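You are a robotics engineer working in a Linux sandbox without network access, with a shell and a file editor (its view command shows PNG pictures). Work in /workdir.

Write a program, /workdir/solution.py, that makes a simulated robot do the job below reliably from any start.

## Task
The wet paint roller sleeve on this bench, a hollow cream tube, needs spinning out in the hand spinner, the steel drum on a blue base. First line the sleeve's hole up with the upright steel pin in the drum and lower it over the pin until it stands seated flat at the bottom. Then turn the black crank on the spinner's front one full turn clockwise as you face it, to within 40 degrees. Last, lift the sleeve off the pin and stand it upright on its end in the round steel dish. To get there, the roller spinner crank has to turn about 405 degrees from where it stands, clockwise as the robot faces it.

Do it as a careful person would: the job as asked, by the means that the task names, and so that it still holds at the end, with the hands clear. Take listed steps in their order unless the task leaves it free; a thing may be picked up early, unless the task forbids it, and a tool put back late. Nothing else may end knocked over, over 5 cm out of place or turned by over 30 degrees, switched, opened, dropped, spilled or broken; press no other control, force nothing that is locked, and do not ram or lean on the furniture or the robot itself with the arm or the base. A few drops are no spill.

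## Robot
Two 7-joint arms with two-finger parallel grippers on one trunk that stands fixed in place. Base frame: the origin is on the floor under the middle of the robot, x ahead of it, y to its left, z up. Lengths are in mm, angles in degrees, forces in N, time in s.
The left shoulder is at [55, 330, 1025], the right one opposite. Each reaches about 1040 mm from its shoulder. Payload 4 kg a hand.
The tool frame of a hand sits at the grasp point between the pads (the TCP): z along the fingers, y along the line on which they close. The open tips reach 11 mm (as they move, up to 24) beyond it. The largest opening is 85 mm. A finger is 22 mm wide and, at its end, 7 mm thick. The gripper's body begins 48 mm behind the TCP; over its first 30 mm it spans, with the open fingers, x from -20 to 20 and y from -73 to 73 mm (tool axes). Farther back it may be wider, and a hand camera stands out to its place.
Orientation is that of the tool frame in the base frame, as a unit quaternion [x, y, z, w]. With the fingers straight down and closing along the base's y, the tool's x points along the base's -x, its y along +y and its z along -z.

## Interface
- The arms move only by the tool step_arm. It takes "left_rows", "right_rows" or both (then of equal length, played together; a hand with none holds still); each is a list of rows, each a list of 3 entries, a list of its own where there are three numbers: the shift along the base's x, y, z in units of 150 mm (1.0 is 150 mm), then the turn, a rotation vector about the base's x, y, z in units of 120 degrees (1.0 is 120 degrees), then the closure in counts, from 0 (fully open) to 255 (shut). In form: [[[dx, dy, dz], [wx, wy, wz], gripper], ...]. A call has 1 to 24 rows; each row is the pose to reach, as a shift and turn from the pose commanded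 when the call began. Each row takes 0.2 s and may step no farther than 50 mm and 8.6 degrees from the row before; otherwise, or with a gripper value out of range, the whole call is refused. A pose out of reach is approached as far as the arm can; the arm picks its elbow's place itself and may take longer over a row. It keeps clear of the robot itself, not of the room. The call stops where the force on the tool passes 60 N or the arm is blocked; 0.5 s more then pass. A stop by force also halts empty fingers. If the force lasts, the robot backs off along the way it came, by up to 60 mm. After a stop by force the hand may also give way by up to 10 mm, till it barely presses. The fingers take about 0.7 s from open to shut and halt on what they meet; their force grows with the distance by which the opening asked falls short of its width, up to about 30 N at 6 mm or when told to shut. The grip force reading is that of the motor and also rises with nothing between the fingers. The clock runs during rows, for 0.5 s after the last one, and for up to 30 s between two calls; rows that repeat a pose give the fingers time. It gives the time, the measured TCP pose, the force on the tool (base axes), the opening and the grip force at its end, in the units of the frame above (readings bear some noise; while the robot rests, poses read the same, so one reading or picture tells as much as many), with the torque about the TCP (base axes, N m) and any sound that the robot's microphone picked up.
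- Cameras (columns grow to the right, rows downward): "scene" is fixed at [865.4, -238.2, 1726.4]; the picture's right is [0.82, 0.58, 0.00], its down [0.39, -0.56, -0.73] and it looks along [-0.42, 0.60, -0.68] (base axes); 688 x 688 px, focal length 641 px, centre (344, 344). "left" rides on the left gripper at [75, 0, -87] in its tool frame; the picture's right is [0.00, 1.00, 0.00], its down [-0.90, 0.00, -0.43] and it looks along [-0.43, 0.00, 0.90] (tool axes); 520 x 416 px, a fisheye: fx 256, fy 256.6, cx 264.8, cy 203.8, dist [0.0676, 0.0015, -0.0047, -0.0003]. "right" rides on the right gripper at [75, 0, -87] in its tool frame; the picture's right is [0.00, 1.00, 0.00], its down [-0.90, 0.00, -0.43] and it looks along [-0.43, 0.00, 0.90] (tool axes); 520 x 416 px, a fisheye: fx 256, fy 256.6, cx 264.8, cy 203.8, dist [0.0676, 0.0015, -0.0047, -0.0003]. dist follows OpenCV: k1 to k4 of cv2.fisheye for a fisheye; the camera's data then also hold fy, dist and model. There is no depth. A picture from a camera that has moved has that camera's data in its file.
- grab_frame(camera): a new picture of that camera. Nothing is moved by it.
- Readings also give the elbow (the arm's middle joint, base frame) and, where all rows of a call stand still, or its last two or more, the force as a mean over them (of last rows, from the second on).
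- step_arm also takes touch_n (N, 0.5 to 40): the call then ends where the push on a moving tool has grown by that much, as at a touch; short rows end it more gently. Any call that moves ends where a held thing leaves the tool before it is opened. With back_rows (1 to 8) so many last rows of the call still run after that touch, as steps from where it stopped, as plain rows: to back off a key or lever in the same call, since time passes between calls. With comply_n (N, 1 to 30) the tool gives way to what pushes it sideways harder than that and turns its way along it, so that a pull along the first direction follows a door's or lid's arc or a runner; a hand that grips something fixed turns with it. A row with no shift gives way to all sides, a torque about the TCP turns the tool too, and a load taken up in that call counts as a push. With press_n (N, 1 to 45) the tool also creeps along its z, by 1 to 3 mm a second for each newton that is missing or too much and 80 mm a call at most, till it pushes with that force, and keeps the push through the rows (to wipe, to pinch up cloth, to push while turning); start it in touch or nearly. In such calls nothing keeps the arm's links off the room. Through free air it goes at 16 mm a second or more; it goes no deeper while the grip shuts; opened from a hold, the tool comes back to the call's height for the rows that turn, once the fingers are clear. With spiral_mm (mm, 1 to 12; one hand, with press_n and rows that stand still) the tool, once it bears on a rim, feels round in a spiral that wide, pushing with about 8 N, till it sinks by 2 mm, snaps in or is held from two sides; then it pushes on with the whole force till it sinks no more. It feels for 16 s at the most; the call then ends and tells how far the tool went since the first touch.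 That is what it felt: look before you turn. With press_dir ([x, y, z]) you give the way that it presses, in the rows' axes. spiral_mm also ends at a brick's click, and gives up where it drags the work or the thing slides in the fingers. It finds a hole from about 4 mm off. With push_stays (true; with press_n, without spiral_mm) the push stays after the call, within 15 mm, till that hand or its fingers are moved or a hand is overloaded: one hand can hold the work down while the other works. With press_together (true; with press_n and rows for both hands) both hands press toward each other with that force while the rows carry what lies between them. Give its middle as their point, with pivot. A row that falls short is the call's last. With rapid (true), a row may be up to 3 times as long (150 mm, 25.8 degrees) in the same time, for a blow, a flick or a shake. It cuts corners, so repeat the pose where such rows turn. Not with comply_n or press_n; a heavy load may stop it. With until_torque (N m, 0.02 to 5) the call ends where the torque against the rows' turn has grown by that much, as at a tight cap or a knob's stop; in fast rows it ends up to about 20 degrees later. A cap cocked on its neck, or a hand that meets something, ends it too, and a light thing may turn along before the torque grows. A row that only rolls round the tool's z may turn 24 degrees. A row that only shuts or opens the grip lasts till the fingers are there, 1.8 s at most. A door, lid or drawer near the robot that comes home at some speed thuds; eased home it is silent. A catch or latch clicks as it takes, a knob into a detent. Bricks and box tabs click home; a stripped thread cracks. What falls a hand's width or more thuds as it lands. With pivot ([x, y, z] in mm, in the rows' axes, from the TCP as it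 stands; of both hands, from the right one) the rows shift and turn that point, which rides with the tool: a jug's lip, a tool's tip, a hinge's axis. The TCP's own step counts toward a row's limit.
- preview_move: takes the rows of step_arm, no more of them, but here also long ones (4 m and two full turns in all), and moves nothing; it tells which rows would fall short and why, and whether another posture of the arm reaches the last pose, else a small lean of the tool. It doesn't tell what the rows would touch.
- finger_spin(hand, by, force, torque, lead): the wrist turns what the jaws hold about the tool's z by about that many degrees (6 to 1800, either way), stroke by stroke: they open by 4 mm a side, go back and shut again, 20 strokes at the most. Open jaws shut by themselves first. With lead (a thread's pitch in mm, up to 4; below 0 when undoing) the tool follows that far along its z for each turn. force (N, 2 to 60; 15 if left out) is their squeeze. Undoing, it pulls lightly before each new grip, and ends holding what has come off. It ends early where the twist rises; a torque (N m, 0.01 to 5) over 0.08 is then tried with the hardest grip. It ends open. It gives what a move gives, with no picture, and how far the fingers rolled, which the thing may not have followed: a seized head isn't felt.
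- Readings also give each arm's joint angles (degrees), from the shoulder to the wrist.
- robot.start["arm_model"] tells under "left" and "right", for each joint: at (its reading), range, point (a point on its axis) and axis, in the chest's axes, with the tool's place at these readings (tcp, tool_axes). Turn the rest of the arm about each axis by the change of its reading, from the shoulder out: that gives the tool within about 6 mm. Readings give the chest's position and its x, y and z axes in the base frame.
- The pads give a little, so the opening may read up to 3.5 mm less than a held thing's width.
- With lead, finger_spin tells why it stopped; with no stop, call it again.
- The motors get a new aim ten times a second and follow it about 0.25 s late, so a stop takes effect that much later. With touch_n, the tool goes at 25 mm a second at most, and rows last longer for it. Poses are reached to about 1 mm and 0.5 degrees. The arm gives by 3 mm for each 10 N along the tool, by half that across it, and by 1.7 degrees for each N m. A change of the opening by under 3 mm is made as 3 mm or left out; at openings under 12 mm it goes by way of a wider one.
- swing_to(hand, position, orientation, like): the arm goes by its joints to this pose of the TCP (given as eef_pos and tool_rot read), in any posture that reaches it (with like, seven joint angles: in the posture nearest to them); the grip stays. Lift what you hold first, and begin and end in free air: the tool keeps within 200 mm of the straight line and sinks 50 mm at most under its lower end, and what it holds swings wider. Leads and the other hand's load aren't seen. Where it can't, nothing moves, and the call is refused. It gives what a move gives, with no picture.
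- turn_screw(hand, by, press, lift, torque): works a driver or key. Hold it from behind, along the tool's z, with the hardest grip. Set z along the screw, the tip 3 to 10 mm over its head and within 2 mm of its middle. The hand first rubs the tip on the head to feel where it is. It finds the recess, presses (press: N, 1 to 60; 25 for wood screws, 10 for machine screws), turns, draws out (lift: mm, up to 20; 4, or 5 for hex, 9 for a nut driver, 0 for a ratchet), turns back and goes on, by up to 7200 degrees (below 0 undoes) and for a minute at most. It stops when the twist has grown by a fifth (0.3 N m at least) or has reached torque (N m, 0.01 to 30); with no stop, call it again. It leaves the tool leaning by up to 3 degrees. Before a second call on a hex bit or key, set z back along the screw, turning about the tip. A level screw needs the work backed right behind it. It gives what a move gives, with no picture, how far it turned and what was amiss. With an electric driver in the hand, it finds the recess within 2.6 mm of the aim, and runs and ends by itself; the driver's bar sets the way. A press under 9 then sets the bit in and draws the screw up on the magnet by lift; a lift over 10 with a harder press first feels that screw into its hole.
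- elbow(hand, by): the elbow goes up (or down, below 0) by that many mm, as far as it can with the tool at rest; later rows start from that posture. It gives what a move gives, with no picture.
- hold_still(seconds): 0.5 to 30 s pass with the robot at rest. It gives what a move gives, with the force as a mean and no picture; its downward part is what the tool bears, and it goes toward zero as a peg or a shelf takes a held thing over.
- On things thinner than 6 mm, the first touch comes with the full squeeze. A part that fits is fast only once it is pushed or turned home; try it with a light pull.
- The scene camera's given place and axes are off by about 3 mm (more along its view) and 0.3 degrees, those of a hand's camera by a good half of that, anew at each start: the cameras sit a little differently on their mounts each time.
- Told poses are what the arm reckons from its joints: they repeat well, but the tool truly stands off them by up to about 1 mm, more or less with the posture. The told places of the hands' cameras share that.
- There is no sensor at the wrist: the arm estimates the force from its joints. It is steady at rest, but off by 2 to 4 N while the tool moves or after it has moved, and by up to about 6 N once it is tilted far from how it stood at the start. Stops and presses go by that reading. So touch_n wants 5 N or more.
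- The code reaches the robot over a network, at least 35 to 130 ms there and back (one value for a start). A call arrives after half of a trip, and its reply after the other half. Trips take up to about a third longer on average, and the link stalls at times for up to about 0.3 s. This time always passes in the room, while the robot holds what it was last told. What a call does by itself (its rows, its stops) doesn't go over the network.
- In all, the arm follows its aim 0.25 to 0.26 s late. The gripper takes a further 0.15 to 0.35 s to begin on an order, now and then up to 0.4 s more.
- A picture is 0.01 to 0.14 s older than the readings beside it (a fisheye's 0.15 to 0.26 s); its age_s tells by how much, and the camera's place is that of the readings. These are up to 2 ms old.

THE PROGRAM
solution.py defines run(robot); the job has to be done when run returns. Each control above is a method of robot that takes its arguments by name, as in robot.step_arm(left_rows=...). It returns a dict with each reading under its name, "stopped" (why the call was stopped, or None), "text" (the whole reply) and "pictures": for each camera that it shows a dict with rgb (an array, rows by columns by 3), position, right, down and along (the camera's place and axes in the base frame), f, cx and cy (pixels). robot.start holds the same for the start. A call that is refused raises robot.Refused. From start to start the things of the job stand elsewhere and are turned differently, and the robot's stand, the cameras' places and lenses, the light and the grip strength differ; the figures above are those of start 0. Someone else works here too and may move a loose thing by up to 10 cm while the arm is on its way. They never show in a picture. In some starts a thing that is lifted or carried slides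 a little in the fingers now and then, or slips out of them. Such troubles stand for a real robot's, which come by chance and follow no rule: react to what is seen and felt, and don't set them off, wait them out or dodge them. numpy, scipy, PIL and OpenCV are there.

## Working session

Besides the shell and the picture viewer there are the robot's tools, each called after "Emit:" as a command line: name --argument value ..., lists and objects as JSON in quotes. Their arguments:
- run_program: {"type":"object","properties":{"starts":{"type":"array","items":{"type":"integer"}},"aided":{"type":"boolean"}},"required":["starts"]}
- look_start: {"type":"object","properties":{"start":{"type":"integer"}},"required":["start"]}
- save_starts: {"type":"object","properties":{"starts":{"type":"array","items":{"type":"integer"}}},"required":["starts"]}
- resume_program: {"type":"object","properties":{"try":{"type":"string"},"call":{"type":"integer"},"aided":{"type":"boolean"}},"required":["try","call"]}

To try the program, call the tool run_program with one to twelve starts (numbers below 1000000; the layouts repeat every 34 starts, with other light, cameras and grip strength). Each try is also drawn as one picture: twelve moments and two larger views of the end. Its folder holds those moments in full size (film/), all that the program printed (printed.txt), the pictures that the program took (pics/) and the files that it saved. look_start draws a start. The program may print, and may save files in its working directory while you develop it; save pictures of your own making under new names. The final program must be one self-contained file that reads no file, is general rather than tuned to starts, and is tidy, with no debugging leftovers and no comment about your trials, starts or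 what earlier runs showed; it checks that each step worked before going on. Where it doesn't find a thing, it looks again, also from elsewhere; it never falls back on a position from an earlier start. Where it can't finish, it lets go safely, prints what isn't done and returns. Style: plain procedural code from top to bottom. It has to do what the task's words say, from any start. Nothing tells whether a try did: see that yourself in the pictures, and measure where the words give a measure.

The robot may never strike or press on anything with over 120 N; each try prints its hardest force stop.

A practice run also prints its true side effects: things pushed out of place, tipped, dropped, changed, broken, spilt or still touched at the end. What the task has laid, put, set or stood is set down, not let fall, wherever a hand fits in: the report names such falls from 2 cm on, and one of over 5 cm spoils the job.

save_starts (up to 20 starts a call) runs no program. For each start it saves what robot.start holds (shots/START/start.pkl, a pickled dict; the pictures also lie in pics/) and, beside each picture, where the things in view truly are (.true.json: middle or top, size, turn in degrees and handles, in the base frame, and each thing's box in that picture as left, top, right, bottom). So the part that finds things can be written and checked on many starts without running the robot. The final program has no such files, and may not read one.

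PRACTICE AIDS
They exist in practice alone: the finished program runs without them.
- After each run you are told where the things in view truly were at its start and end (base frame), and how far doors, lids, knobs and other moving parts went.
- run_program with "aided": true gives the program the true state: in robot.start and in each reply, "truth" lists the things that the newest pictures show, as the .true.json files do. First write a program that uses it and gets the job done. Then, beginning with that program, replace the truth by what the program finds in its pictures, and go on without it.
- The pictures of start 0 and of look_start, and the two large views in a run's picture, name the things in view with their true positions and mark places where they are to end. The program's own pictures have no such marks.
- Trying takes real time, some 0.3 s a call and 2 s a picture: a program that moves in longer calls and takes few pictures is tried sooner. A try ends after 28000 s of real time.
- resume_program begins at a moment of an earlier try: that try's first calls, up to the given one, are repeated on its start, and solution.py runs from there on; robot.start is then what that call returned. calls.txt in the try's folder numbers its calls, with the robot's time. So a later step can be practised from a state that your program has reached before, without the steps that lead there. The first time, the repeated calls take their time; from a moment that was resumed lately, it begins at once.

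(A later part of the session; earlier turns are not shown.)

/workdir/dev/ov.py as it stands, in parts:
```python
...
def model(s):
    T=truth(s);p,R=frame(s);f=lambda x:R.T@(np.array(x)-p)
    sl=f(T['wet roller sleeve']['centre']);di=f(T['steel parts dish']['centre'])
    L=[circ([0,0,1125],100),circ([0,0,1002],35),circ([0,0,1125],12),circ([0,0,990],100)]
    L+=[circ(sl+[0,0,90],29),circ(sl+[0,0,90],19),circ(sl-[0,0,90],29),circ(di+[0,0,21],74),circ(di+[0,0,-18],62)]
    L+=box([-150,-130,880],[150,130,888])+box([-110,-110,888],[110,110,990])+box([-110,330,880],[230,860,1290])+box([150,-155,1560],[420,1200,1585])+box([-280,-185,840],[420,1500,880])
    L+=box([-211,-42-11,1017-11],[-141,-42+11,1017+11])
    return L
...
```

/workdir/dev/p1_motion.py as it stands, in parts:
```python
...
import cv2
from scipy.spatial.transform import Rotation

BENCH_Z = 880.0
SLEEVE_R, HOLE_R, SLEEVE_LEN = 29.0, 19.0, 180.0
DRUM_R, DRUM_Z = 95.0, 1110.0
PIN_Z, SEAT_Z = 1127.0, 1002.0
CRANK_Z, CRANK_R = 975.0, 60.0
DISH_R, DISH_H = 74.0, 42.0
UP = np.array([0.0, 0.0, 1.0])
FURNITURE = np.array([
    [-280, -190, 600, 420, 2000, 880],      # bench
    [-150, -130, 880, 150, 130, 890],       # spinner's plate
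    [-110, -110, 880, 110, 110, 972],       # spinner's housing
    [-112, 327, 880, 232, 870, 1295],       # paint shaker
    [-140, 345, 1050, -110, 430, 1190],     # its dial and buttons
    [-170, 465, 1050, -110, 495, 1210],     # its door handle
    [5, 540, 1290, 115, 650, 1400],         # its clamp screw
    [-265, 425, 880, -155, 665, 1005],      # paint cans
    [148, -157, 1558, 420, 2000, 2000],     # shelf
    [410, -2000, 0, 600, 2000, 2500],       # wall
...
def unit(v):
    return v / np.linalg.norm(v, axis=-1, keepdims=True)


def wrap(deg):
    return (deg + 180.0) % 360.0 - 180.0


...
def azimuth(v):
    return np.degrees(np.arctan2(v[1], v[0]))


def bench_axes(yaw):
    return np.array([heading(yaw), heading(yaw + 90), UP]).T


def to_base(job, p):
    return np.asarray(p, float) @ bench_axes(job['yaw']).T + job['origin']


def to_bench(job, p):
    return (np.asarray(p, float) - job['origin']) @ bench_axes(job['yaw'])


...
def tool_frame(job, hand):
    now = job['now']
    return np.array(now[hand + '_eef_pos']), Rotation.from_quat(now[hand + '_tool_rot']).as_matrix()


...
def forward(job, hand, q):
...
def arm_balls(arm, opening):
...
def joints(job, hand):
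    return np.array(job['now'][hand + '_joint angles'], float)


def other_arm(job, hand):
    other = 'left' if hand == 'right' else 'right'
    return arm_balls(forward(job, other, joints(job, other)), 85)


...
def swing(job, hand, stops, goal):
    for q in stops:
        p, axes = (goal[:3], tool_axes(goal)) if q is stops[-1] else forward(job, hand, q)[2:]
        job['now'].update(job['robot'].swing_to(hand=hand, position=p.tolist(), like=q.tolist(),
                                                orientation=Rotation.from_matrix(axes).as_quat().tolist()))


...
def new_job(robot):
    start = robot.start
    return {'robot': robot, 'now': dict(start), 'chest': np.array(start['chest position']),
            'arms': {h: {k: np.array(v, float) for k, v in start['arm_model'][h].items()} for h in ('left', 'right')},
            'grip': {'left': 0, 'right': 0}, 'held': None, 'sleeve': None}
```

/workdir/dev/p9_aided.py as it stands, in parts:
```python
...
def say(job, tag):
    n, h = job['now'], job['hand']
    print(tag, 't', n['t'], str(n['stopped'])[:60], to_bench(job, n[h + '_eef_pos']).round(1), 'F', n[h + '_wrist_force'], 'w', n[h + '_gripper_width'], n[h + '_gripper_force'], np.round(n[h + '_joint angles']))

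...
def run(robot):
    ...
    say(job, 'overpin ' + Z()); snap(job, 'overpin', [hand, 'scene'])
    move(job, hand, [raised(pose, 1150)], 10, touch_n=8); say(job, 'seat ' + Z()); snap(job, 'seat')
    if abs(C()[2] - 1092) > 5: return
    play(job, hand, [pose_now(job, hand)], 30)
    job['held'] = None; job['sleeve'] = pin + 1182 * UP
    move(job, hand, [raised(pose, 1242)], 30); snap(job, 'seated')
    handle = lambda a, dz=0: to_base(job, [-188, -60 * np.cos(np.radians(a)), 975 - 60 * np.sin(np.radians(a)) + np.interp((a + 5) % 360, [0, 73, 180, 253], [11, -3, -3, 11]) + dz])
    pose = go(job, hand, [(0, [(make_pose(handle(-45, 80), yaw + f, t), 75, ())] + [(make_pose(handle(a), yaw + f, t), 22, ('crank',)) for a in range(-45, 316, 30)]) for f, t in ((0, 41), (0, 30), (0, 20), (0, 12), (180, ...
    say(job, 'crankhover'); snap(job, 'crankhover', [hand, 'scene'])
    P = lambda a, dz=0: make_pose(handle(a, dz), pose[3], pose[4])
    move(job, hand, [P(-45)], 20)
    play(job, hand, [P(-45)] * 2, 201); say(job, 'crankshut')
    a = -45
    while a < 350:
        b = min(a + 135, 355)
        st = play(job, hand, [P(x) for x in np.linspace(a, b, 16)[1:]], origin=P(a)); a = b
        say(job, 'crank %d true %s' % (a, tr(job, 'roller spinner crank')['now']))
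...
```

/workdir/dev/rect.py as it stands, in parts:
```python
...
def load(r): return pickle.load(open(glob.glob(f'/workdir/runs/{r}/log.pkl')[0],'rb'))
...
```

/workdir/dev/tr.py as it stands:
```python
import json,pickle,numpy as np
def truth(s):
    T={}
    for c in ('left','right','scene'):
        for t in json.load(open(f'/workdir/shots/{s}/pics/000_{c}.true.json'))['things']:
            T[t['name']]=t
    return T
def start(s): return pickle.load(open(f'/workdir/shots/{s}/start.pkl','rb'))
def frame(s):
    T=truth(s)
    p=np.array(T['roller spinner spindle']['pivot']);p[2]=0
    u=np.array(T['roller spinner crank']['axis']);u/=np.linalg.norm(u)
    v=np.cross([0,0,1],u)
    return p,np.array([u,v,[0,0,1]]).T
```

View /workdir/dev/v.jpg

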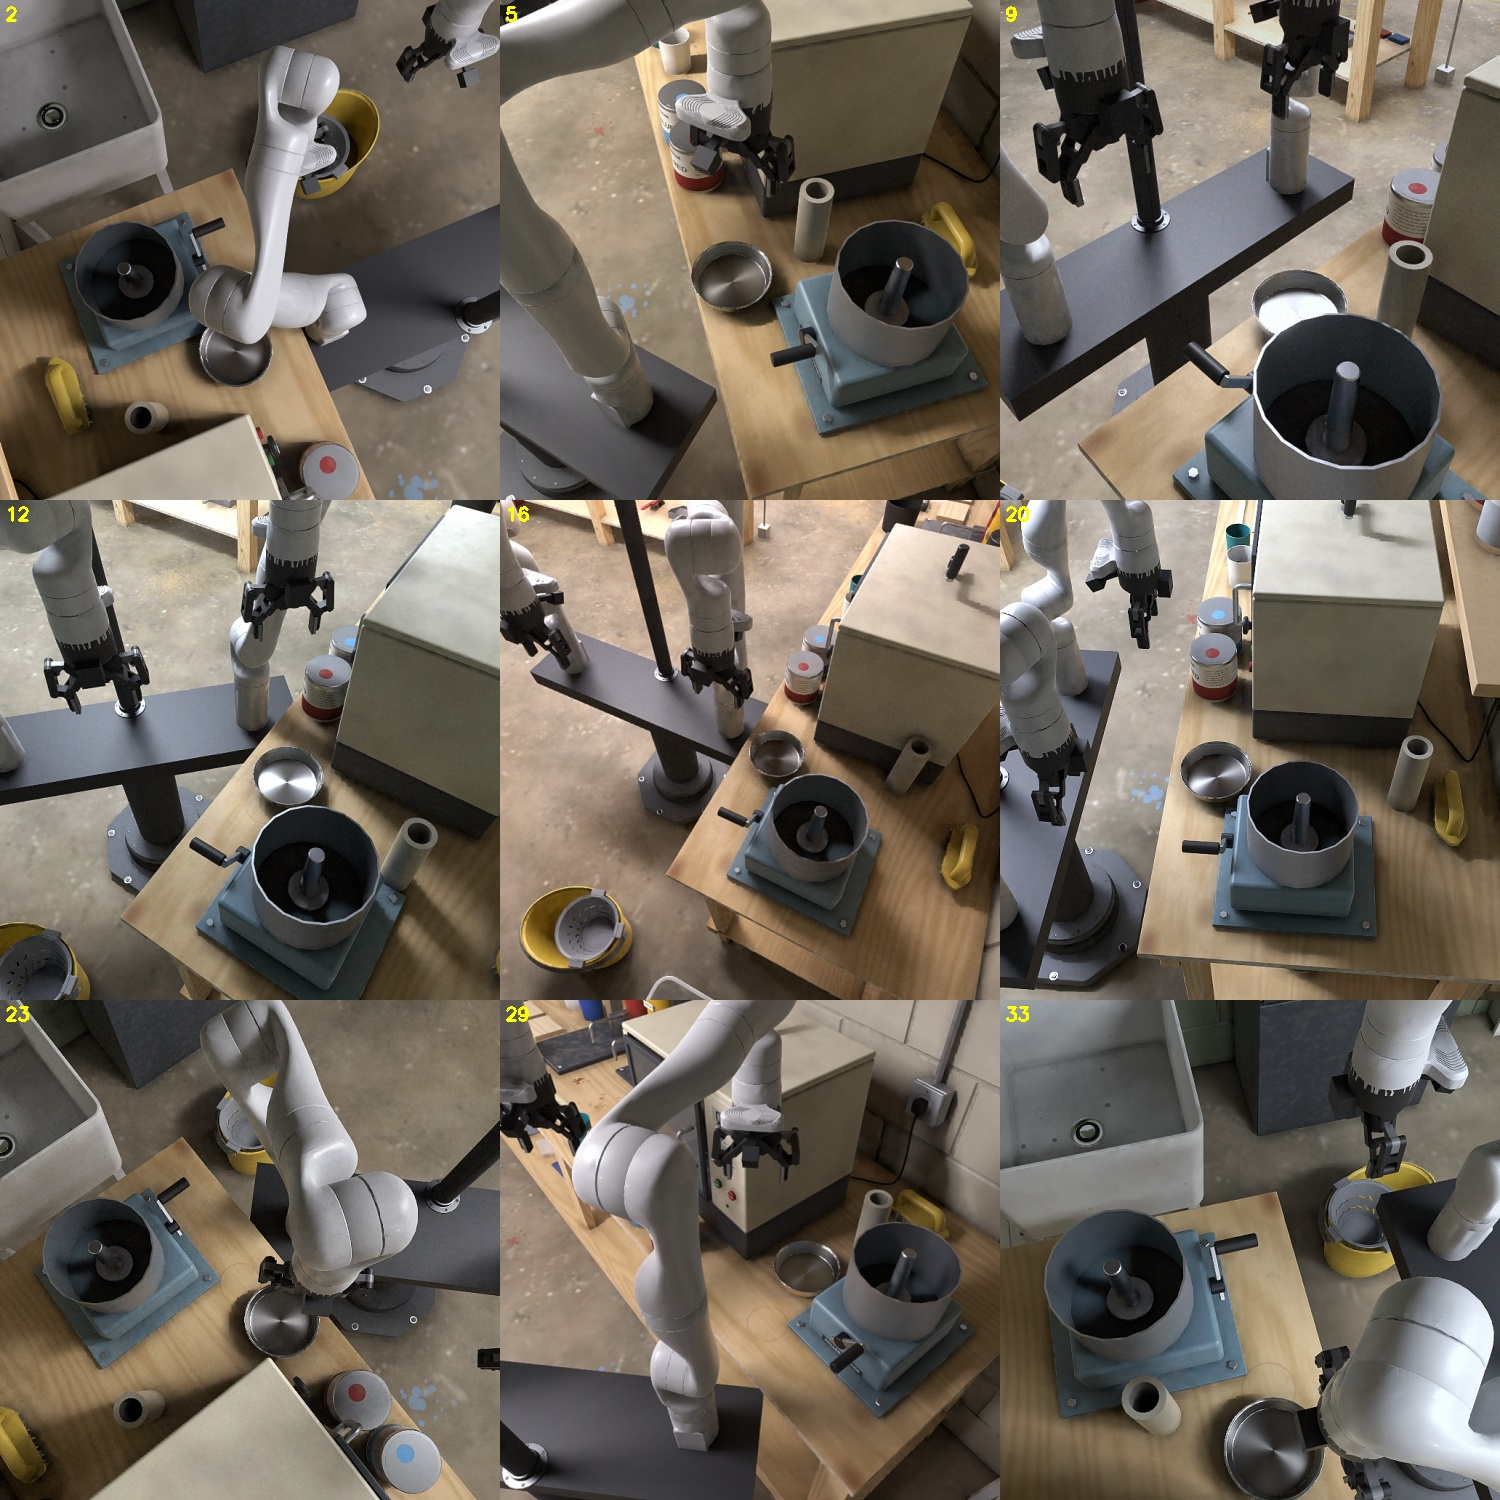

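```bash
cd /workdir/dev; cat > p2_vision.py <<'EOF'


def project(picture, points):
    """Pixel columns and rows of base-frame points; what lies behind the camera falls outside the picture."""
    d = points - picture['position']
    x, y, z = d @ picture['right'], d @ picture['down'], d @ picture['along']
    scale = 1 / np.maximum(z, 0.1)
    if picture.get('model') == 'fisheye':
        r = np.hypot(x, y) + 1e-9
        angle = np.arctan2(r, z)
        scale = np.where(angle < 1.3, angle * np.polyval(np.r_[picture['dist'][::-1], 1], angle ** 2) / r, 1e3)
    return picture['cx'] - 0.5 + picture['f'] * scale * x, picture['cy'] - 0.5 + picture.get('fy', picture['f']) * scale * y


def with_edges(picture):
    """The picture with sharp and softened maps of its edges' directions, which hardly depend on the light."""
    image = np.log(cv2.GaussianBlur(np.asarray(picture['rgb'], np.float32), (0, 0), 0.9) + 25)
    gx, gy = cv2.Scharr(image, -1, 1, 0) / 32, cv2.Scharr(image, -1, 0, 1) / 32
    size = np.sqrt((gx * gx + gy * gy).mean(2)) + 1e-6
    sharp = np.dstack([(gx * gx - gy * gy).mean(2) / size, 2 * (gx * gy).mean(2) / size, gx.mean(2), gy.mean(2)])
    sharp /= size[..., None] + 0.04
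    return dict(picture, sharp=sharp, soft=cv2.GaussianBlur(sharp, (0, 0), 2.0), shade=image)


def sample(field, u, v):
    return cv2.remap(field, u.astype(np.float32), v.astype(np.float32), cv2.INTER_LINEAR)


def edge_match(picture, lines, field, inside=0):
    """How well each polyline runs along an edge (0 to 1); inside asks for a lighter (1) or darker (-1) inner side."""
    u, v = project(picture, lines)
    du, dv = np.diff(u), np.diff(v)
    length = np.hypot(du, dv) + 1e-6
    nx, ny = dv / length, -du / length
    seen = sample(picture[field], u[:, 1:] - du / 2, v[:, 1:] - dv / 2)
    if inside:
        return inside * (seen[..., 2] * nx + seen[..., 3] * ny).mean(1)
    return (seen[..., 0] * (nx * nx - ny * ny) + seen[..., 1] * 2 * nx * ny).mean(1)


def at_height(xy, z):
    return np.c_[xy[:, :2], np.full(len(xy), z)]


def ring(centres, radius, first=(1, 0, 0), second=(0, 1, 0), span=(0, 360), count=40):
    a = np.radians(np.linspace(*span, count + 1))[:, None]
    first, second = np.asarray(first)[..., None, :], np.asarray(second)[..., None, :]
    return centres[:, None] + radius * (np.cos(a) * first + np.sin(a) * second)


def stroke(a, b, count=14):
    return np.linspace(a, b, count + 1, axis=1)


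def flank_match(picture, a, b, radius, field):
    """Edge match of the two straight sides of the cylinders from a to b."""
    side = radius * unit(np.cross(b - a, a - picture['position']) + 1e-6)
    return sum(edge_match(picture, stroke(a + s * side, b + s * side), field) for s in (-1, 1)) / 2


def best_fit(score, low, high, step, keep=6):
    """The parameters between low and high that score best, and their score: a grid, then ever finer steps."""
    grid = np.stack(np.meshgrid(*[np.arange(a, b + s / 2, s) for a, b, s in zip(low, high, step)], indexing='ij'), -1)
    flat = grid.reshape(-1, len(step))
    values = np.concatenate([score(part, 'soft') for part in np.array_split(flat, len(flat) // 2000 + 1)])
    peaks = np.flatnonzero(values == maximum_filter(values.reshape(grid.shape[:-1]), 3).ravel())
    best = flat[peaks[np.argsort(-values[peaks])[:keep]]]
    around = np.stack(np.meshgrid(*[[0, -s, s] for s in step]), -1).reshape(-1, len(step))
    for size, field in [(0.5, 'soft')] * 2 + [(s, 'sharp') for s in (0.4, 0.25, 0.25, 0.12, 0.12, 0.06, 0.03)]:
        trials = best[:, None] + size * around
        values = score(trials.reshape(-1, len(step)), field).reshape(len(best), -1)
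        best = trials[np.arange(len(best)), values.argmax(1)]
    return best[values.max(1).argmax()], values.max()


def drum_match(picture, xy, field):
    rim = edge_match(picture, ring(at_height(xy, DRUM_Z), DRUM_R), field)
    floor = edge_match(picture, ring(at_height(xy, SEAT_Z), 35, count=20), field, 1)
    pin = edge_match(picture, ring(at_height(xy, PIN_Z), 13, count=16), field, 1)
    return (3 * rim + floor + pin + flank_match(picture, at_height(xy, 980), at_height(xy, DRUM_Z), DRUM_R, field)) / 6


def base_match(picture, xy, yaw, field):
    c, s = np.cos(np.radians(yaw)), np.sin(np.radians(yaw))

    def place(u, v, z):
        return at_height(xy + np.c_[c * u - s * v, s * u + c * v], z)

    corners = [place(u, v, 886) for u, v in ((-150, -130), (150, -130), (150, 130), (-150, 130))]
    sides = list(zip(corners, corners[1:] + corners[:1]))
    sides += [(place(-280, -187, BENCH_Z), place(u, v, BENCH_Z)) for u, v in ((-280, 400), (400, -187))]
    total = sum(edge_match(picture, stroke(a, b, 24), field) for a, b in sides)
    return total / len(sides)


def find_spinner(picture):
    xy, seen = best_fit(lambda p, field: drum_match(picture, p, field), [200, -900], [1100, 900], [6, 6], 12)
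    facing = azimuth(xy)
    yaw, sure = best_fit(lambda p, field: base_match(picture, xy, p[:, 0], field), [facing - 90], [facing + 90], [1.0])
    return np.r_[xy, 0], yaw[0], seen, sure
EOF
sed -i 's/^from scipy.spatial.transform import Rotation/from scipy.ndimage import maximum_filter\nfrom scipy.spatial.transform import Rotation/' p1_motion.py
cat > t_spin.py <<'EOF'
from tr import *
import time,sys
exec(open('p1_motion.py').read()+open('p2_vision.py').read())
np.set_printoptions(suppress=True,precision=1)
for s in range(int(sys.argv[1]),int(sys.argv[2])):
    t=time.time();pic=with_edges(start(s)['pictures']['scene']);p,R=frame(s)
    o,yaw,a,b=find_spinner(pic);t=time.time()-t
    xy,a2=best_fit(lambda q,f:drum_match(pic,q,f)*(np.linalg.norm(q-p[:2],axis=1)>25),[200,-900],[1100,900],[6,6],12)
    Y=azimuth(R[:,0]);y2,b2=best_fit(lambda q,f:base_match(pic,o[:2],q[:,0],f)*(abs(wrap(q[:,0]-Y))>8),[azimuth(o)-90],[azimuth(o)+90],[1.0])
    print(s,(o-p)[:2],'%.1f | %.2f %.2f | %.2f %.2f  t%.1f'%(wrap(yaw-Y),a,a2,b,b2,t))
EOF
python3 t_spin.py 0 34
```

```text
0 [ 2.5 -0.1] -0.2 | 0.61 0.22 | 0.30 0.08  t0.4
1 [-1.4  1.3] 0.3 | 0.64 0.25 | 0.17 0.06  t0.4
2 [-9.4 -3.5] 0.1 | 0.63 0.24 | 0.44 0.12  t0.4
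3 [-2.8 -1.6] 0.1 | 0.51 0.21 | 0.16 0.07  t0.4
4 [ 2.7 -1.2] 0.2 | 0.63 0.26 | 0.18 0.11  t0.4
5 [-0.9 -0. ] -0.3 | 0.56 0.22 | 0.32 0.09  t0.5
6 [-7.6 -3.6] 0.2 | 0.66 0.23 | 0.31 0.07  t0.4
7 [  1.7 -10. ] 0.0 | 0.63 0.23 | 0.50 0.11  t0.4
8 [ 1.8 -0.4] -0.0 | 0.57 0.27 | 0.17 0.07  t0.4
9 [ 2.2 -0.6] 0.4 | 0.58 0.20 | 0.10 0.05  t0.4
10 [-1.  -2.8] 0.6 | 0.62 0.25 | 0.37 0.12  t0.4
11 [-2.   0.1] 0.8 | 0.68 0.20 | 0.21 0.10  t0.4
12 [-0.6  2.4] 0.3 | 0.77 0.22 | 0.41 0.10  t0.4
13 [-5.  -3.6] -0.2 | 0.63 0.29 | 0.36 0.13  t0.3
14 [3.  6.8] 0.1 | 0.46 0.25 | 0.21 0.07  t0.4
15 [-3.5 -0.6] 0.1 | 0.62 0.25 | 0.43 0.10  t0.4
16 [-4.7  2.5] 0.9 | 0.68 0.26 | 0.39 0.13  t0.4
17 [1.2 0. ] 0.2 | 0.65 0.25 | 0.58 0.16  t0.5
18 [0.4 3.3] 0.0 | 0.63 0.22 | 0.36 0.13  t0.4
19 [1.  0.5] -0.0 | 0.63 0.23 | 0.19 0.08  t0.4
20 [0.6 2.8] -0.1 | 0.65 0.22 | 0.45 0.14  t0.4
21 [-2.6  1.1] -0.0 | 0.65 0.23 | 0.44 0.13  t0.4
22 [-1.2  7.4] 0.5 | 0.69 0.25 | 0.46 0.15  t0.4
23 [-3.5  0.5] -0.1 | 0.60 0.20 | 0.49 0.10  t0.4
24 [0.6 0.7] -0.0 | 0.69 0.22 | 0.22 0.08  t0.4
25 [-1. -4.] 0.1 | 0.64 0.26 | 0.33 0.08  t0.4
26 [-0.2 -7.8] 0.4 | 0.57 0.24 | 0.42 0.16  t0.4
27 [ 1.7 -2. ] -0.1 | 0.62 0.27 | 0.47 0.17  t0.4
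28 [-1.8 -0.4] 0.3 | 0.76 0.22 | 0.18 0.10  t0.5
29 [-0.8  0.2] 0.2 | 0.50 0.24 | 0.27 0.11  t0.5
30 [-1.1  6.4] 0.2 | 0.64 0.22 | 0.32 0.09  t0.4
31 [-0.  -1.6] 0.6 | 0.67 0.23 | 0.36 0.12  t0.4
32 [1.9 0.4] 0.4 | 0.69 0.25 | 0.35 0.11  t0.4
33 [-2.4 -0.5] 0.8 | 0.62 0.20 | 0.34 0.09  t0.4
```

```bash
cd /workdir/dev; cat > p2_vision.py <<'EOF'


# ---------------------------------------------------------------- seeing

def lens_curve(picture, angle):
    return angle * np.polyval(np.r_[picture['dist'][::-1], 1], angle ** 2)


def project(picture, points):
    """Pixel columns and rows of base-frame points; what lies behind the camera falls outside the picture."""
    d = points - picture['position']
    x, y, z = d @ picture['right'], d @ picture['down'], d @ picture['along']
    scale = 1 / np.maximum(z, 0.1)
    if picture.get('model') == 'fisheye':
        r = np.hypot(x, y) + 1e-9
        angle = np.arctan2(r, z)
        scale = np.where(angle < 1.1, lens_curve(picture, angle) / r, 1e3)
    return picture['cx'] - 0.5 + picture['f'] * scale * x, picture['cy'] - 0.5 + picture['fy'] * scale * y


def sight_range(job, picture):
    """How far each pixel sees before an arm, the held sleeve or a machine is in the way."""
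    rows, columns = picture['rgb'].shape[:2]
    x, y = np.meshgrid((np.arange(2, columns, 4) - picture['cx']) / picture['f'],
                       (np.arange(2, rows, 4) - picture['cy']) / picture['fy'])
    z = np.ones_like(x)
    if picture.get('model') == 'fisheye':
        angles, r = np.linspace(0, 1.5, 100), np.hypot(x, y) + 1e-9
        z = r / np.tan(np.interp(r, lens_curve(picture, angles), angles))
    rays = unit(np.dstack([x, y, z]) @ np.array([picture['right'], picture['down'], picture['along']]) + 1e-9)
    ranges = np.full(x.shape, 1e4)
    balls = [arm_balls(arm_now(job, hand), job['now'][hand + '_gripper_width']) for hand in HANDS]
    if job['held'] is not None:
        top, foot = held_ends(job)
        balls.append(np.c_[np.linspace(top, foot, 12), [SLEEVE_R + 2] * 12])
    for ball in np.vstack(balls):
        to = ball[:3] - picture['position']
        far = np.linalg.norm(to)
        if far > ball[3] + 20:
            ranges = np.where(rays @ to > np.sqrt(far ** 2 - ball[3] ** 2), np.minimum(ranges, far), ranges)
    if job['origin'] is not None:
        eye, rays = to_bench(job, picture['position']), rays @ bench_axes(job['yaw'])
        for box in MACHINES:
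            a, b = (box[:3] - eye) / rays, (box[3:] - eye) / rays
            enter, leave = np.minimum(a, b).max(2), np.maximum(a, b).min(2)
            ranges = np.where((enter > 0) & (enter < leave), np.minimum(ranges, enter + 15), ranges)
        for height in np.linspace(CRANK_Z, DRUM_Z, 8):
            far = (height - eye[2]) / rays[..., 2]
            hit = (far > 0) & (np.linalg.norm(eye[:2] + far[..., None] * rays[..., :2], axis=2) < DRUM_R + 6)
            ranges = np.where(hit, np.minimum(ranges, far + 15), ranges)
    return cv2.resize(ranges.astype(np.float32), (columns, rows), interpolation=cv2.INTER_NEAREST)


def prepare(job, camera, picture):
    """The picture with sharp and softened maps of its edges' directions, which hardly depend on the light."""
    picture = {'fy': picture['f'], **picture}
    if camera == job['hand']:
        picture['position'] = picture['position'] + tool_frame(job, camera)[1] @ job['mount']
    image = np.log(cv2.GaussianBlur(np.asarray(picture['rgb'], np.float32), (0, 0), 0.9) + 25)
    gx, gy = cv2.Scharr(image, -1, 1, 0) / 32, cv2.Scharr(image, -1, 0, 1) / 32
    size = np.sqrt((gx * gx + gy * gy).mean(2)) + 1e-6
    sharp = np.dstack([(gx * gx - gy * gy).mean(2) / size, 2 * (gx * gy).mean(2) / size, gx.mean(2), gy.mean(2)])
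    sharp /= size[..., None] + 0.04
    return dict(picture, sharp=sharp, soft=cv2.GaussianBlur(sharp, (0, 0), 2.0), shade=image,
                range=sight_range(job, picture))


def unmasked(picture):
    return dict(picture, range=np.full_like(picture['range'], 1e4))


def sample(field, u, v):
    return cv2.remap(field, u.astype(np.float32), v.astype(np.float32), cv2.INTER_LINEAR)


def edge_match(picture, lines, field, inside=0):
    """For each polyline, how much of it runs along an edge and how much of it is in view.

    With inside, the inner side of a ring has to be the lighter (1) or the darker (-1) one."""
    u, v = project(picture, lines)
    du, dv = np.diff(u), np.diff(v)
    u, v, length = u[:, 1:] - du / 2, v[:, 1:] - dv / 2, np.hypot(du, dv) + 1e-6
    nx, ny = dv / length, -du / length
    edges = sample(picture[field], u, v)
    if inside:
        match = inside * (edges[..., 2] * nx + edges[..., 3] * ny)
    else:
        match = edges[..., 0] * (nx * nx - ny * ny) + edges[..., 1] * 2 * nx * ny
    in_view = sample(picture['range'], u.round(), v.round()) > np.linalg.norm(lines[:, 1:] - picture['position'], axis=2)
    weight = in_view * np.minimum(length / 2.5, 1)
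    return np.array([(match * weight).mean(1), weight.mean(1)])


def at_height(xy, z):
    return np.c_[xy[:, :2], np.broadcast_to(z, len(xy))]


def ring(centres, radius, count, first=(1, 0, 0), second=(0, 1, 0), span=180):
    a = np.radians(np.linspace(-span, span, count + 1))[:, None]
    first, second = np.asarray(first)[..., None, :], np.asarray(second)[..., None, :]
    return centres[:, None] + radius * (np.cos(a) * first + np.sin(a) * second)


def stroke(a, b, count=16):
    return np.linspace(a, b, count + 1, axis=1)


def facing_axes(picture, a, b):
    """Across each axis from a to b: the way to the camera, the way square to that, and the camera's distance."""
    axis = unit(b - a)
    side = np.cross(picture['position'] - a + 1e-6, axis)
    return unit(np.cross(axis, side)), unit(side), np.linalg.norm(side, axis=1, keepdims=True)


def flank_match(picture, a, b, radius, field):
    """Edge match of the two straight sides of the cylinders from a to b."""
    front, side, far = facing_axes(picture, a, b)
    share = np.minimum(radius / far, 1)
    shifts = [radius * (share * front + s * np.sqrt(1 - share ** 2) * side) for s in (-1, 1)]
    return sum(edge_match(picture, stroke(a + s, b + s), field) for s in shifts) * (share[:, 0] < 0.8) / 2


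def best_fit(match, pictures, low, high, step, keep=6):
    """The parameters between low and high that match the pictures best, and their score (0 to 1)."""
    def score(parameters, field):
        hits, in_view = sum(match(picture, parameters, field) for picture in pictures)
        return hits / (in_view + 0.25)

    grid = np.stack(np.meshgrid(*[np.arange(a, b + s / 2, s) for a, b, s in zip(low, high, step)], indexing='ij'), -1)
    flat = grid.reshape(-1, len(step))
    values = np.concatenate([score(part, 'soft') for part in np.array_split(flat, len(flat) // 2000 + 1)])
    peaks = np.flatnonzero(values == maximum_filter(values.reshape(grid.shape[:-1]), 3).ravel())
    best = flat[peaks[np.argsort(-values[peaks])[:keep]]]
    around = np.stack(np.meshgrid(*[[0, -s, s] for s in step]), -1).reshape(-1, len(step))
    for size, field in [(0.5, 'soft')] * 2 + [(s, 'sharp') for s in (0.4, 0.25, 0.25, 0.12, 0.12, 0.06, 0.03)]:
        trials = best[:, None] + size * around
        values = score(trials.reshape(-1, len(step)), field).reshape(len(best), -1)
        best = trials[np.arange(len(best)), values.argmax(1)]
    return best[values.max(1).argmax()], values.max()


def pin_match(picture, tops, field):
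    return (edge_match(picture, ring(tops, 12.5, 20), field, 1) + edge_match(picture, ring(tops, 9.5, 20), field, -1)) / 2


def drum_match(picture, xy, field):
    rim = edge_match(picture, ring(at_height(xy, DRUM_Z), DRUM_R, 48), field)
    seat = edge_match(picture, ring(at_height(xy, SEAT_Z), 35, 24), field, 1)
    pin = edge_match(picture, ring(at_height(xy, PIN_Z), 12.5, 20), field, 1)
    wall = flank_match(picture, at_height(xy, CRANK_Z), at_height(xy, DRUM_Z), DRUM_R, field)
    return (3 * rim + seat + pin + wall) / 6


def base_match(origin, picture, yaws, field):
    """Match of the spinner's plate and the bench's edges, for each way in which they may be turned."""
    c, s = np.cos(np.radians(yaws[:, 0])), np.sin(np.radians(yaws[:, 0]))
    total = 0
    for outline in OUTLINES:
        corners = [at_height(origin[:2] + np.c_[c * u - s * v, s * u + c * v], z) for u, v, z in outline]
        total = total + sum(edge_match(picture, stroke(a, b, 24), field) for a, b in zip(corners, corners[1:]))
    return total / 4


def sleeve_match(picture, a, b, field):
    """Match of sleeves with their ends at a and b."""
    a_nearer = ((a - b) * (picture['position'] - (a + b) / 2)).sum(1, keepdims=True) > 0
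    near, far = np.where(a_nearer, a, b), np.where(a_nearer, b, a)
    front, side, _ = facing_axes(picture, near, far)
    face_on = np.clip(4 * (unit(near - far) * unit(picture['position'] - near)).sum(1) - 0.4, 0, 1)
    hole = edge_match(picture, ring(near, HOLE_R, 24, front, side), field, -1)
    back = edge_match(picture, ring(near, SLEEVE_R, 12, -front, -side, 90), field)
    arcs = [edge_match(picture, ring(end, SLEEVE_R, 12, front, side, 80), field) for end in (near, far)]
    flanks = flank_match(picture, near, far, SLEEVE_R, field)
    return (face_on * (3 * hole + back) + arcs[0] + arcs[1] * (flanks[1] > 0) + 3 * flanks) / 8


def standing_match(picture, tops, field):
    return sleeve_match(picture, tops, tops - SLEEVE_LEN * UP, field)


def dish_match(picture, xy, field):
    rim = edge_match(picture, ring(at_height(xy, BENCH_Z + DISH_H), DISH_R, 48), field)
    floor = edge_match(picture, ring(at_height(xy, BENCH_Z + 4), 61, 32), field)
    return (3 * rim + floor) / 4
EOF
python3 - <<'EOF'
s=open('/workdir/dev/p1_motion.py').read()
s=s.replace('''FURNITURE = np.array([
    [-280, -190, 600, 420, 2000, 880],      # bench
    [-150, -130, 880, 150, 130, 890],       # spinner's plate
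    [-110, -110, 880, 110, 110, 972],       # spinner's housing
    [-112, 327, 880, 232, 870, 1295],       # paint shaker
    [-140, 345, 1050, -110, 430, 1190],     # its dial and buttons
''','''HANDS = ('left', 'right')
OUTLINES = [[(-150, -130, 886), (150, -130, 886), (150, 130, 886), (-150, 130, 886), (-150, -130, 886)],
            [(-280, 900, 880), (-280, 350, 880), (-280, -187, 880), (400, -187, 880)]]
MACHINES = np.array([
    [-110, -110, 880, 110, 110, 972],       # spinner's housing
    [-112, 327, 880, 232, 870, 1295],       # paint shaker
    [-265, 425, 880, -155, 665, 1005],      # paint cans
], float)
FURNITURE = np.array([
    *MACHINES,
    [-280, -190, 600, 420, 2000, 880],      # bench
    [-150, -130, 880, 150, 130, 890],       # spinner's plate
    [-140, 345, 1050, -110, 430, 1190],     # shaker's dial and buttons
''').replace('''    [-265, 425, 880, -155, 665, 1005],      # paint cans
    [148''','''    [148''').replace('''def other_arm(job, hand):
    other = 'left' if hand == 'right' else 'right'
    return arm_balls(forward(job, other, joints(job, other)), 85)
''','''def arm_now(job, hand):
    return forward(job, hand, joints(job, hand))[:2] + tool_frame(job, hand)


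def other_arm(job, hand):
    return arm_balls(arm_now(job, HANDS[hand == 'left']), 85)


def held_ends(job):
    """Top and foot of the sleeve in the hand, in the base frame."""
    p, axes = tool_frame(job, job['hand'])
    return job['held'] @ axes.T + p
''').replace("'held': None, 'sleeve': None}","'held': None, 'sleeve': None, 'origin': None, 'hand': None, 'mount': np.zeros(3)}")
open('/workdir/dev/p1_motion.py','w').write(s)
EOF
cat > lib.py <<'EOF'
from tr import *
import time,sys,glob
from functools import partial
exec(open('/workdir/dev/p1_motion.py').read()+open('/workdir/dev/p2_vision.py').read())
np.set_printoptions(suppress=True,precision=1,linewidth=200)
class Rb: pass
def job_for(s,known=True):
    r=Rb();r.start=start(s);job=new_job(r)
    if known:
        p,R=frame(s);job['origin']=p;job['yaw']=azimuth(R[:,0])
    return job
def entries(pat,tags=None):
    for d in sorted(glob.glob(f'/workdir/runs/{pat}/log.pkl')):
        s=int(d.split('start')[1].split('/')[0]);job=job_for(s%34);T={}
        for i,e in enumerate(pickle.load(open(d,'rb'))):
            tag,c,p,n=e[:4]
            for t in n.get('truth',[]): T[t['name']]=t
            if tags and tag not in tags: continue
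            job['now'].update(n);job['hand']='left' if job['origin'][1]>0 else 'right'
            if len(e)>4: job.update(e[4])
            yield '%s#%d'%(d.split('/')[3].replace('_start',':'),i),tag,c,job,p,T
EOF
cat > t_spin.py <<'EOF'
from lib import *
def notnear(m,p,r): 
    def f(pic,q,fl):
        x=m(pic,q,fl);x[0]*=np.linalg.norm(wrap(q[:,:len(p)]-p) if len(p)==1 else q[:,:len(p)]-p,axis=1)>r;return x
    return f
if __name__=='__main__':
 for s in range(int(sys.argv[1]),int(sys.argv[2])):
    job=job_for(s,False);p,R=frame(s);T=truth(s);Y=azimuth(R[:,0])
    pics=[prepare(job,c,job['now']['pictures'][c]) for c in ('scene','left','right')]
    A=([200,-900],[1100,900],[6,6],12)
    o,a=best_fit(drum_match,pics[:1],*A);_,a2=best_fit(notnear(drum_match,p[:2],25),pics[:1],*A)
    A=([azimuth(o)-90],[azimuth(o)+90],[1.0]);m=partial(base_match,o)
    y,b=best_fit(m,pics,*A);_,b2=best_fit(notnear(m,[Y],8),pics,*A)
    job['origin']=np.r_[o,0];job['yaw']=y[0]
    pics=[prepare(job,c,job['now']['pictures'][c]) for c in ('scene',)]
    A=([-255,-160],[395,400],[5,5],10);t=time.time()
    ts=to_bench(job,T['wet roller sleeve']['centre'])[:2];m=lambda pic,q,f:standing_match(pic,to_base(job,at_height(q,1060)),f)
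    sl,c=best_fit(m,pics,*A);t=time.time()-t;_,c2=best_fit(notnear(m,ts,25),pics,*A)
    td=to_bench(job,T['steel parts dish']['centre'])[:2];m=lambda pic,q,f:dish_match(pic,to_base(job,at_height(q,0)),f)
    di,d=best_fit(m,pics,*A);_,d2=best_fit(notnear(m,td,25),pics,*A)
    print(s,'%.0f %.2f %.2f | yaw %.1f %.2f %.2f | sl %.0f %.2f %.2f | dish %.0f %.2f %.2f t%.1f'%(np.linalg.norm(o-p[:2]),a,a2,wrap(y[0]-Y),b,b2,np.linalg.norm(sl-ts),c,c2,np.linalg.norm(di-td),d,d2,t))
EOF
python3 t_spin.py 0 34
```

```text
0 3 0.48 0.21 | yaw -0.2 0.31 0.09 | sl 4 0.61 0.25 | dish 5 0.44 0.24 t0.2
1 2 0.50 0.21 | yaw 0.4 0.26 0.10 | sl 2 0.64 0.22 | dish 2 0.48 0.25 t0.2
2 10 0.49 0.27 | yaw 0.1 0.31 0.12 | sl 10 0.57 0.36 | dish 9 0.51 0.24 t0.2
3 3 0.41 0.22 | yaw -0.1 0.31 0.10 | sl 7 0.60 0.29 | dish 4 0.37 0.26 t0.2
4 3 0.49 0.24 | yaw 0.4 0.22 0.08 | sl 3 0.63 0.29 | dish 5 0.48 0.33 t0.2
5 1 0.44 0.20 | yaw -0.3 0.31 0.15 | sl 3 0.63 0.22 | dish 4 0.50 0.24 t0.2
6 8 0.52 0.25 | yaw 0.1 0.28 0.08 | sl 10 0.61 0.27 | dish 12 0.43 0.23 t0.2
7 10 0.50 0.21 | yaw -0.0 0.30 0.08 | sl 10 0.53 0.23 | dish 10 0.51 0.25 t0.2
8 1 0.48 0.22 | yaw 0.1 0.32 0.06 | sl 3 0.61 0.25 | dish 2 0.36 0.26 t0.2
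9 2 0.49 0.20 | yaw 0.3 0.27 0.08 | sl 2 0.64 0.20 | dish 2 0.48 0.30 t0.2
10 2 0.53 0.25 | yaw -0.1 0.29 0.07 | sl 3 0.65 0.25 | dish 4 0.36 0.28 t0.2
11 2 0.56 0.22 | yaw 0.4 0.27 0.09 | sl 2 0.56 0.25 | dish 4 0.46 0.26 t0.2
12 2 0.60 0.26 | yaw 0.1 0.36 0.10 | sl 2 0.57 0.24 | dish 3 0.49 0.29 t0.2
13 6 0.50 0.24 | yaw -0.3 0.30 0.10 | sl 9 0.54 0.28 | dish 8 0.48 0.27 t0.2
14 7 0.37 0.23 | yaw 0.2 0.21 0.06 | sl 8 0.57 0.27 | dish 7 0.50 0.23 t0.2
15 4 0.50 0.18 | yaw -0.1 0.35 0.10 | sl 4 0.53 0.26 | dish 4 0.57 0.25 t0.2
16 5 0.52 0.22 | yaw 0.8 0.31 0.12 | sl 6 0.53 0.32 | dish 6 0.45 0.27 t0.2
17 1 0.55 0.20 | yaw 0.1 0.44 0.09 | sl 1 0.61 0.34 | dish 3 0.55 0.29 t0.2
18 3 0.50 0.22 | yaw 0.3 0.32 0.09 | sl 3 0.52 0.29 | dish 7 0.45 0.26 t0.2
19 1 0.51 0.21 | yaw 0.0 0.32 0.09 | sl 1 0.62 0.29 | dish 2 0.47 0.25 t0.2
20 3 0.52 0.23 | yaw -0.0 0.32 0.10 | sl 3 0.67 0.32 | dish 5 0.51 0.29 t0.2
21 3 0.51 0.22 | yaw 0.1 0.32 0.10 | sl 5 0.57 0.28 | dish 4 0.49 0.28 t0.2
22 8 0.55 0.23 | yaw 0.2 0.29 0.15 | sl 10 0.63 0.29 | dish 10 0.47 0.22 t0.2
23 4 0.48 0.21 | yaw -0.2 0.42 0.09 | sl 4 0.54 0.37 | dish 4 0.45 0.24 t0.2
24 1 0.52 0.19 | yaw 0.1 0.32 0.09 | sl 0 0.64 0.24 | dish 1 0.49 0.25 t0.2
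25 4 0.53 0.20 | yaw -0.1 0.38 0.09 | sl 5 0.60 0.29 | dish 5 0.48 0.28 t0.2
26 8 0.45 0.24 | yaw 0.5 0.26 0.11 | sl 10 0.55 0.29 | dish 8 0.45 0.26 t0.2
27 3 0.50 0.23 | yaw -0.0 0.40 0.10 | sl 5 0.61 0.25 | dish 2 0.49 0.28 t0.2
28 2 0.58 0.24 | yaw -0.1 0.24 0.10 | sl 2 0.64 0.33 | dish 2 0.56 0.27 t0.2
29 1 0.40 0.21 | yaw 0.4 0.27 0.09 | sl 3 0.57 0.32 | dish 1 0.47 0.25 t0.2
30 7 0.51 0.22 | yaw -0.4 0.23 0.08 | sl 6 0.63 0.27 | dish 9 0.42 0.26 t0.2
31 2 0.53 0.26 | yaw 0.4 0.29 0.09 | sl 2 0.55 0.27 | dish 0 0.50 0.26 t0.3
32 2 0.57 0.22 | yaw -0.0 0.27 0.08 | sl 2 0.64 0.26 | dish 2 0.51 0.29 t0.2
33 3 0.49 0.18 | yaw -0.3 0.32 0.10 | sl 4 0.57 0.25 | dish 4 0.51 0.28 t0.2
```

```bash
cd /workdir/dev; cat > t_dish.py <<'EOF'
from lib import *
ims=[]
items=[]
for name,tag,c,job,p,T in entries('009*',('pinlook','crankhover','end','down')):
    if c=='scene' and tag!='pinlook': continue
    pic=prepare(job,c,p);d=np.array(T['steel parts dish']['centre'])
    xy,sc=best_fit(dish_match,[pic],d[:2]-9,d[:2]+9,[3,3]);vis=dish_match(pic,xy[None],'sharp')[1,0]
    if vis<0.45: continue
    u,v=project(pic,ring(at_height(xy[None],910),85,30));cu,cv=(u.min()+u.max())/2,(v.min()+v.max())/2;h=max(np.ptp(u),np.ptp(v))/2+4;k=130/h
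    M=np.array([[k,0,130-k*cu],[0,k,130-k*cv]]);im=cv2.warpAffine(p['rgb'][:,:,::-1].copy(),M,(260,260),flags=cv2.INTER_CUBIC);im=(255*(im/255.)**0.7).astype(np.uint8)
    for r,z,col in ((74,922,(0,255,0)),(61,884,(0,0,255)),(66,880,(255,255,0))):
        u,v=project(pic,ring(at_height(xy[None],z),r,24))
        for a,b in zip(u[0],v[0]): cv2.circle(im,tuple((M@[a,b,1]).round().astype(int)),1,col,-1)
    cv2.putText(im,'%s %.2f %.0f'%(name[4:],sc,np.linalg.norm(xy-d[:2])),(3,14),0,0.45,(0,255,255),1);ims.append(im)
ims=ims[:24]
while len(ims)%6: ims.append(ims[0]*0)
cv2.imwrite('v.jpg',np.vstack([np.hstack(ims[i:i+6]) for i in range(0,len(ims),6)]))
EOF
python3 t_dish.py
```

```text
(no output)
```

View /workdir/dev/v.jpg

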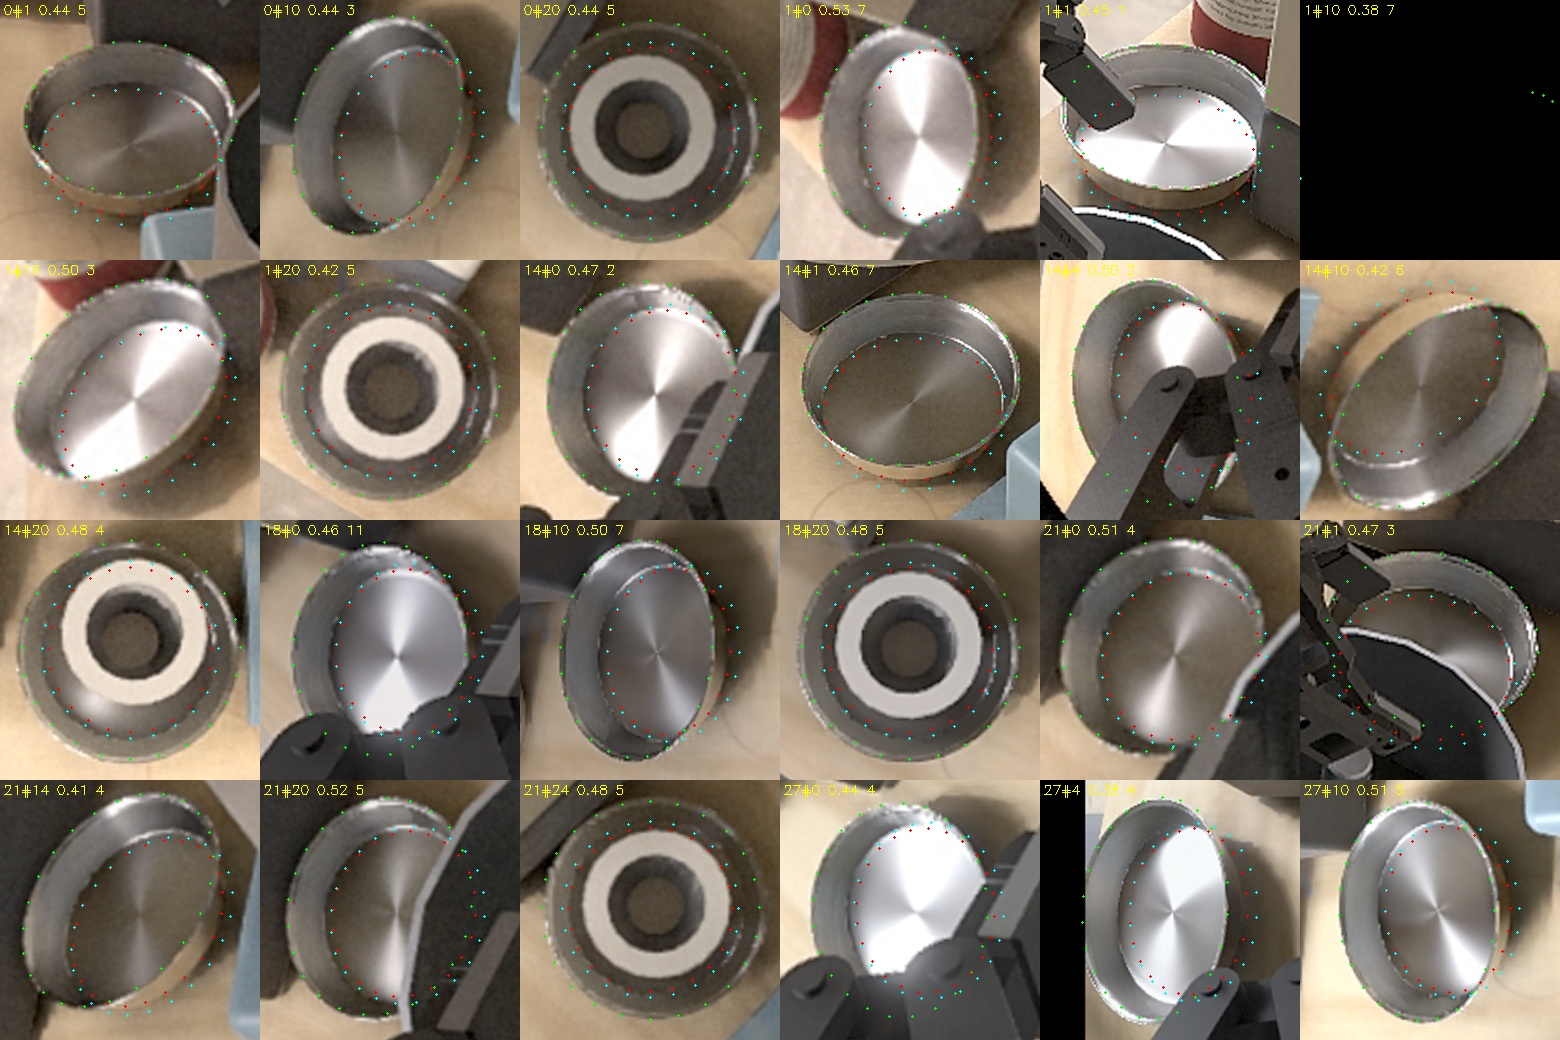

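```bash
cd /workdir/dev; cat > t_par.py <<'EOF'
from lib import *
def tune(items,model,P,steps,rounds=2):
    def total(P):
        r=[best_fit(lambda pic,q,f:model(pic,q,f,P),[pic],d[:2]-4,d[:2]+4,[4,4],1) for pic,d in items]
        return np.mean([x[1] for x in r]),np.mean([np.linalg.norm(x[0]-d[:2]) for x,(p,d) in zip(r,items)]),np.min([x[1] for x in r])
    P=np.array(P,float);cur=total(P);print(P,np.round(cur,2).tolist())
    for _ in range(rounds):
        for i,s in enumerate(steps):
            for sg in (1,-1):
                while True:
                    Q=P.copy();Q[i]+=sg*s;v=total(Q)
                    if v[0]<=cur[0]: break
                    P,cur=Q,v
    print(P,np.round(cur,2).tolist())
def dm(pic,q,f,P):
    rim,fl=at_height(q,P[1]),at_height(q,P[3]);fr,si,_=facing_axes(pic,rim,fl)
    return (3*edge_match(pic,ring(rim,P[0],48),f)+1.5*edge_match(pic,ring(fl,P[2],24,-fr,-si,105),f))/4.5
I=[]
for name,tag,c,job,p,T in entries('009*',('pinlook','crankhover')):
    pic=prepare(job,c,p);d=np.array(T['steel parts dish']['centre'])
    if dish_match(pic,d[None,:2],'sharp')[1,0]>0.5: I.append((pic,d))
tune(I,dm,[73,922,62,890],[0.5,2,0.5,2])
I=[(prepare(job,c,p),job['origin']) for name,tag,c,job,p,T in entries('00[5-9]*',('pinlook',))]
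def drm(pic,q,f,P):
    return (3*edge_match(pic,ring(at_height(q,P[1]),P[0],48),f)+edge_match(pic,ring(at_height(q,SEAT_Z),P[2],24),f,1)+edge_match(pic,ring(at_height(q,P[4]),P[3],20),f,1)+flank_match(pic,at_height(q,975),at_height(q,1110),P[5],f))/6
tune(I,drm,[95,1110,35,12.5,1127,95],[0.5,1,0.5,0.5,1,0.5])
I=[(unmasked(prepare(job,c,p)),job['origin']) for name,tag,c,job,p,T in entries('009*',('pinlook','overpin')) if c!='scene' and ':7#' not in name]
def pm(pic,q,f,P): return (edge_match(pic,ring(at_height(q,1126),P[0],20),f,1)+edge_match(pic,ring(at_height(q,1126),P[1],20),f,-1))/2
tune(I[::2],pm,[12.5,9.5],[0.25,0.25]);tune(I[1::2],pm,[12.5,9.5],[0.25,0.25])
I=[(prepare(job,c,p),np.array(T['wet roller sleeve']['centre'])+[0,0,90]) for name,tag,c,job,p,T in entries('009*',('hover','down')) if c!='scene']
for z in (1060,1182):
  def sm(pic,q,f,P): return (edge_match(pic,ring(at_height(q,P[2]),P[0],32),f,-1)+edge_match(pic,ring(at_height(q,P[2]),P[1],32),f))/2
  tune([i for i in I if abs(i[1][2]-z)<5],sm,[19.5,29,z],[0.25,0.25,1])
EOF
python3 t_par.py
```

```text
[ 73. 922.  62. 890.] [0.46, 5.33, 0.35]
[ 75. 920.  64. 890.] [0.5, 5.1, 0.39]
[  95.  1110.    35.    12.5 1127.    95. ] [0.43, 2.94, 0.33]
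[  91.  1110.    35.    12.5 1129.    94. ] [0.5, 2.83, 0.36]
[12.5  9.5] [0.52, 1.89, 0.48]
[12.8  9.8] [0.53, 1.91, 0.5]
[12.5  9.5] [0.5, 2.18, 0.47]
[13.2  9.5] [0.53, 2.18, 0.49]
[  19.5   29.  1060. ] [0.49, 1.87, 0.31]
[  19.8   29.5 1061. ] [0.51, 1.87, 0.3]
[  19.5   29.  1182. ] [0.54, 2.08, 0.34]
[  20.   30. 1183.] [0.58, 1.95, 0.34]
```

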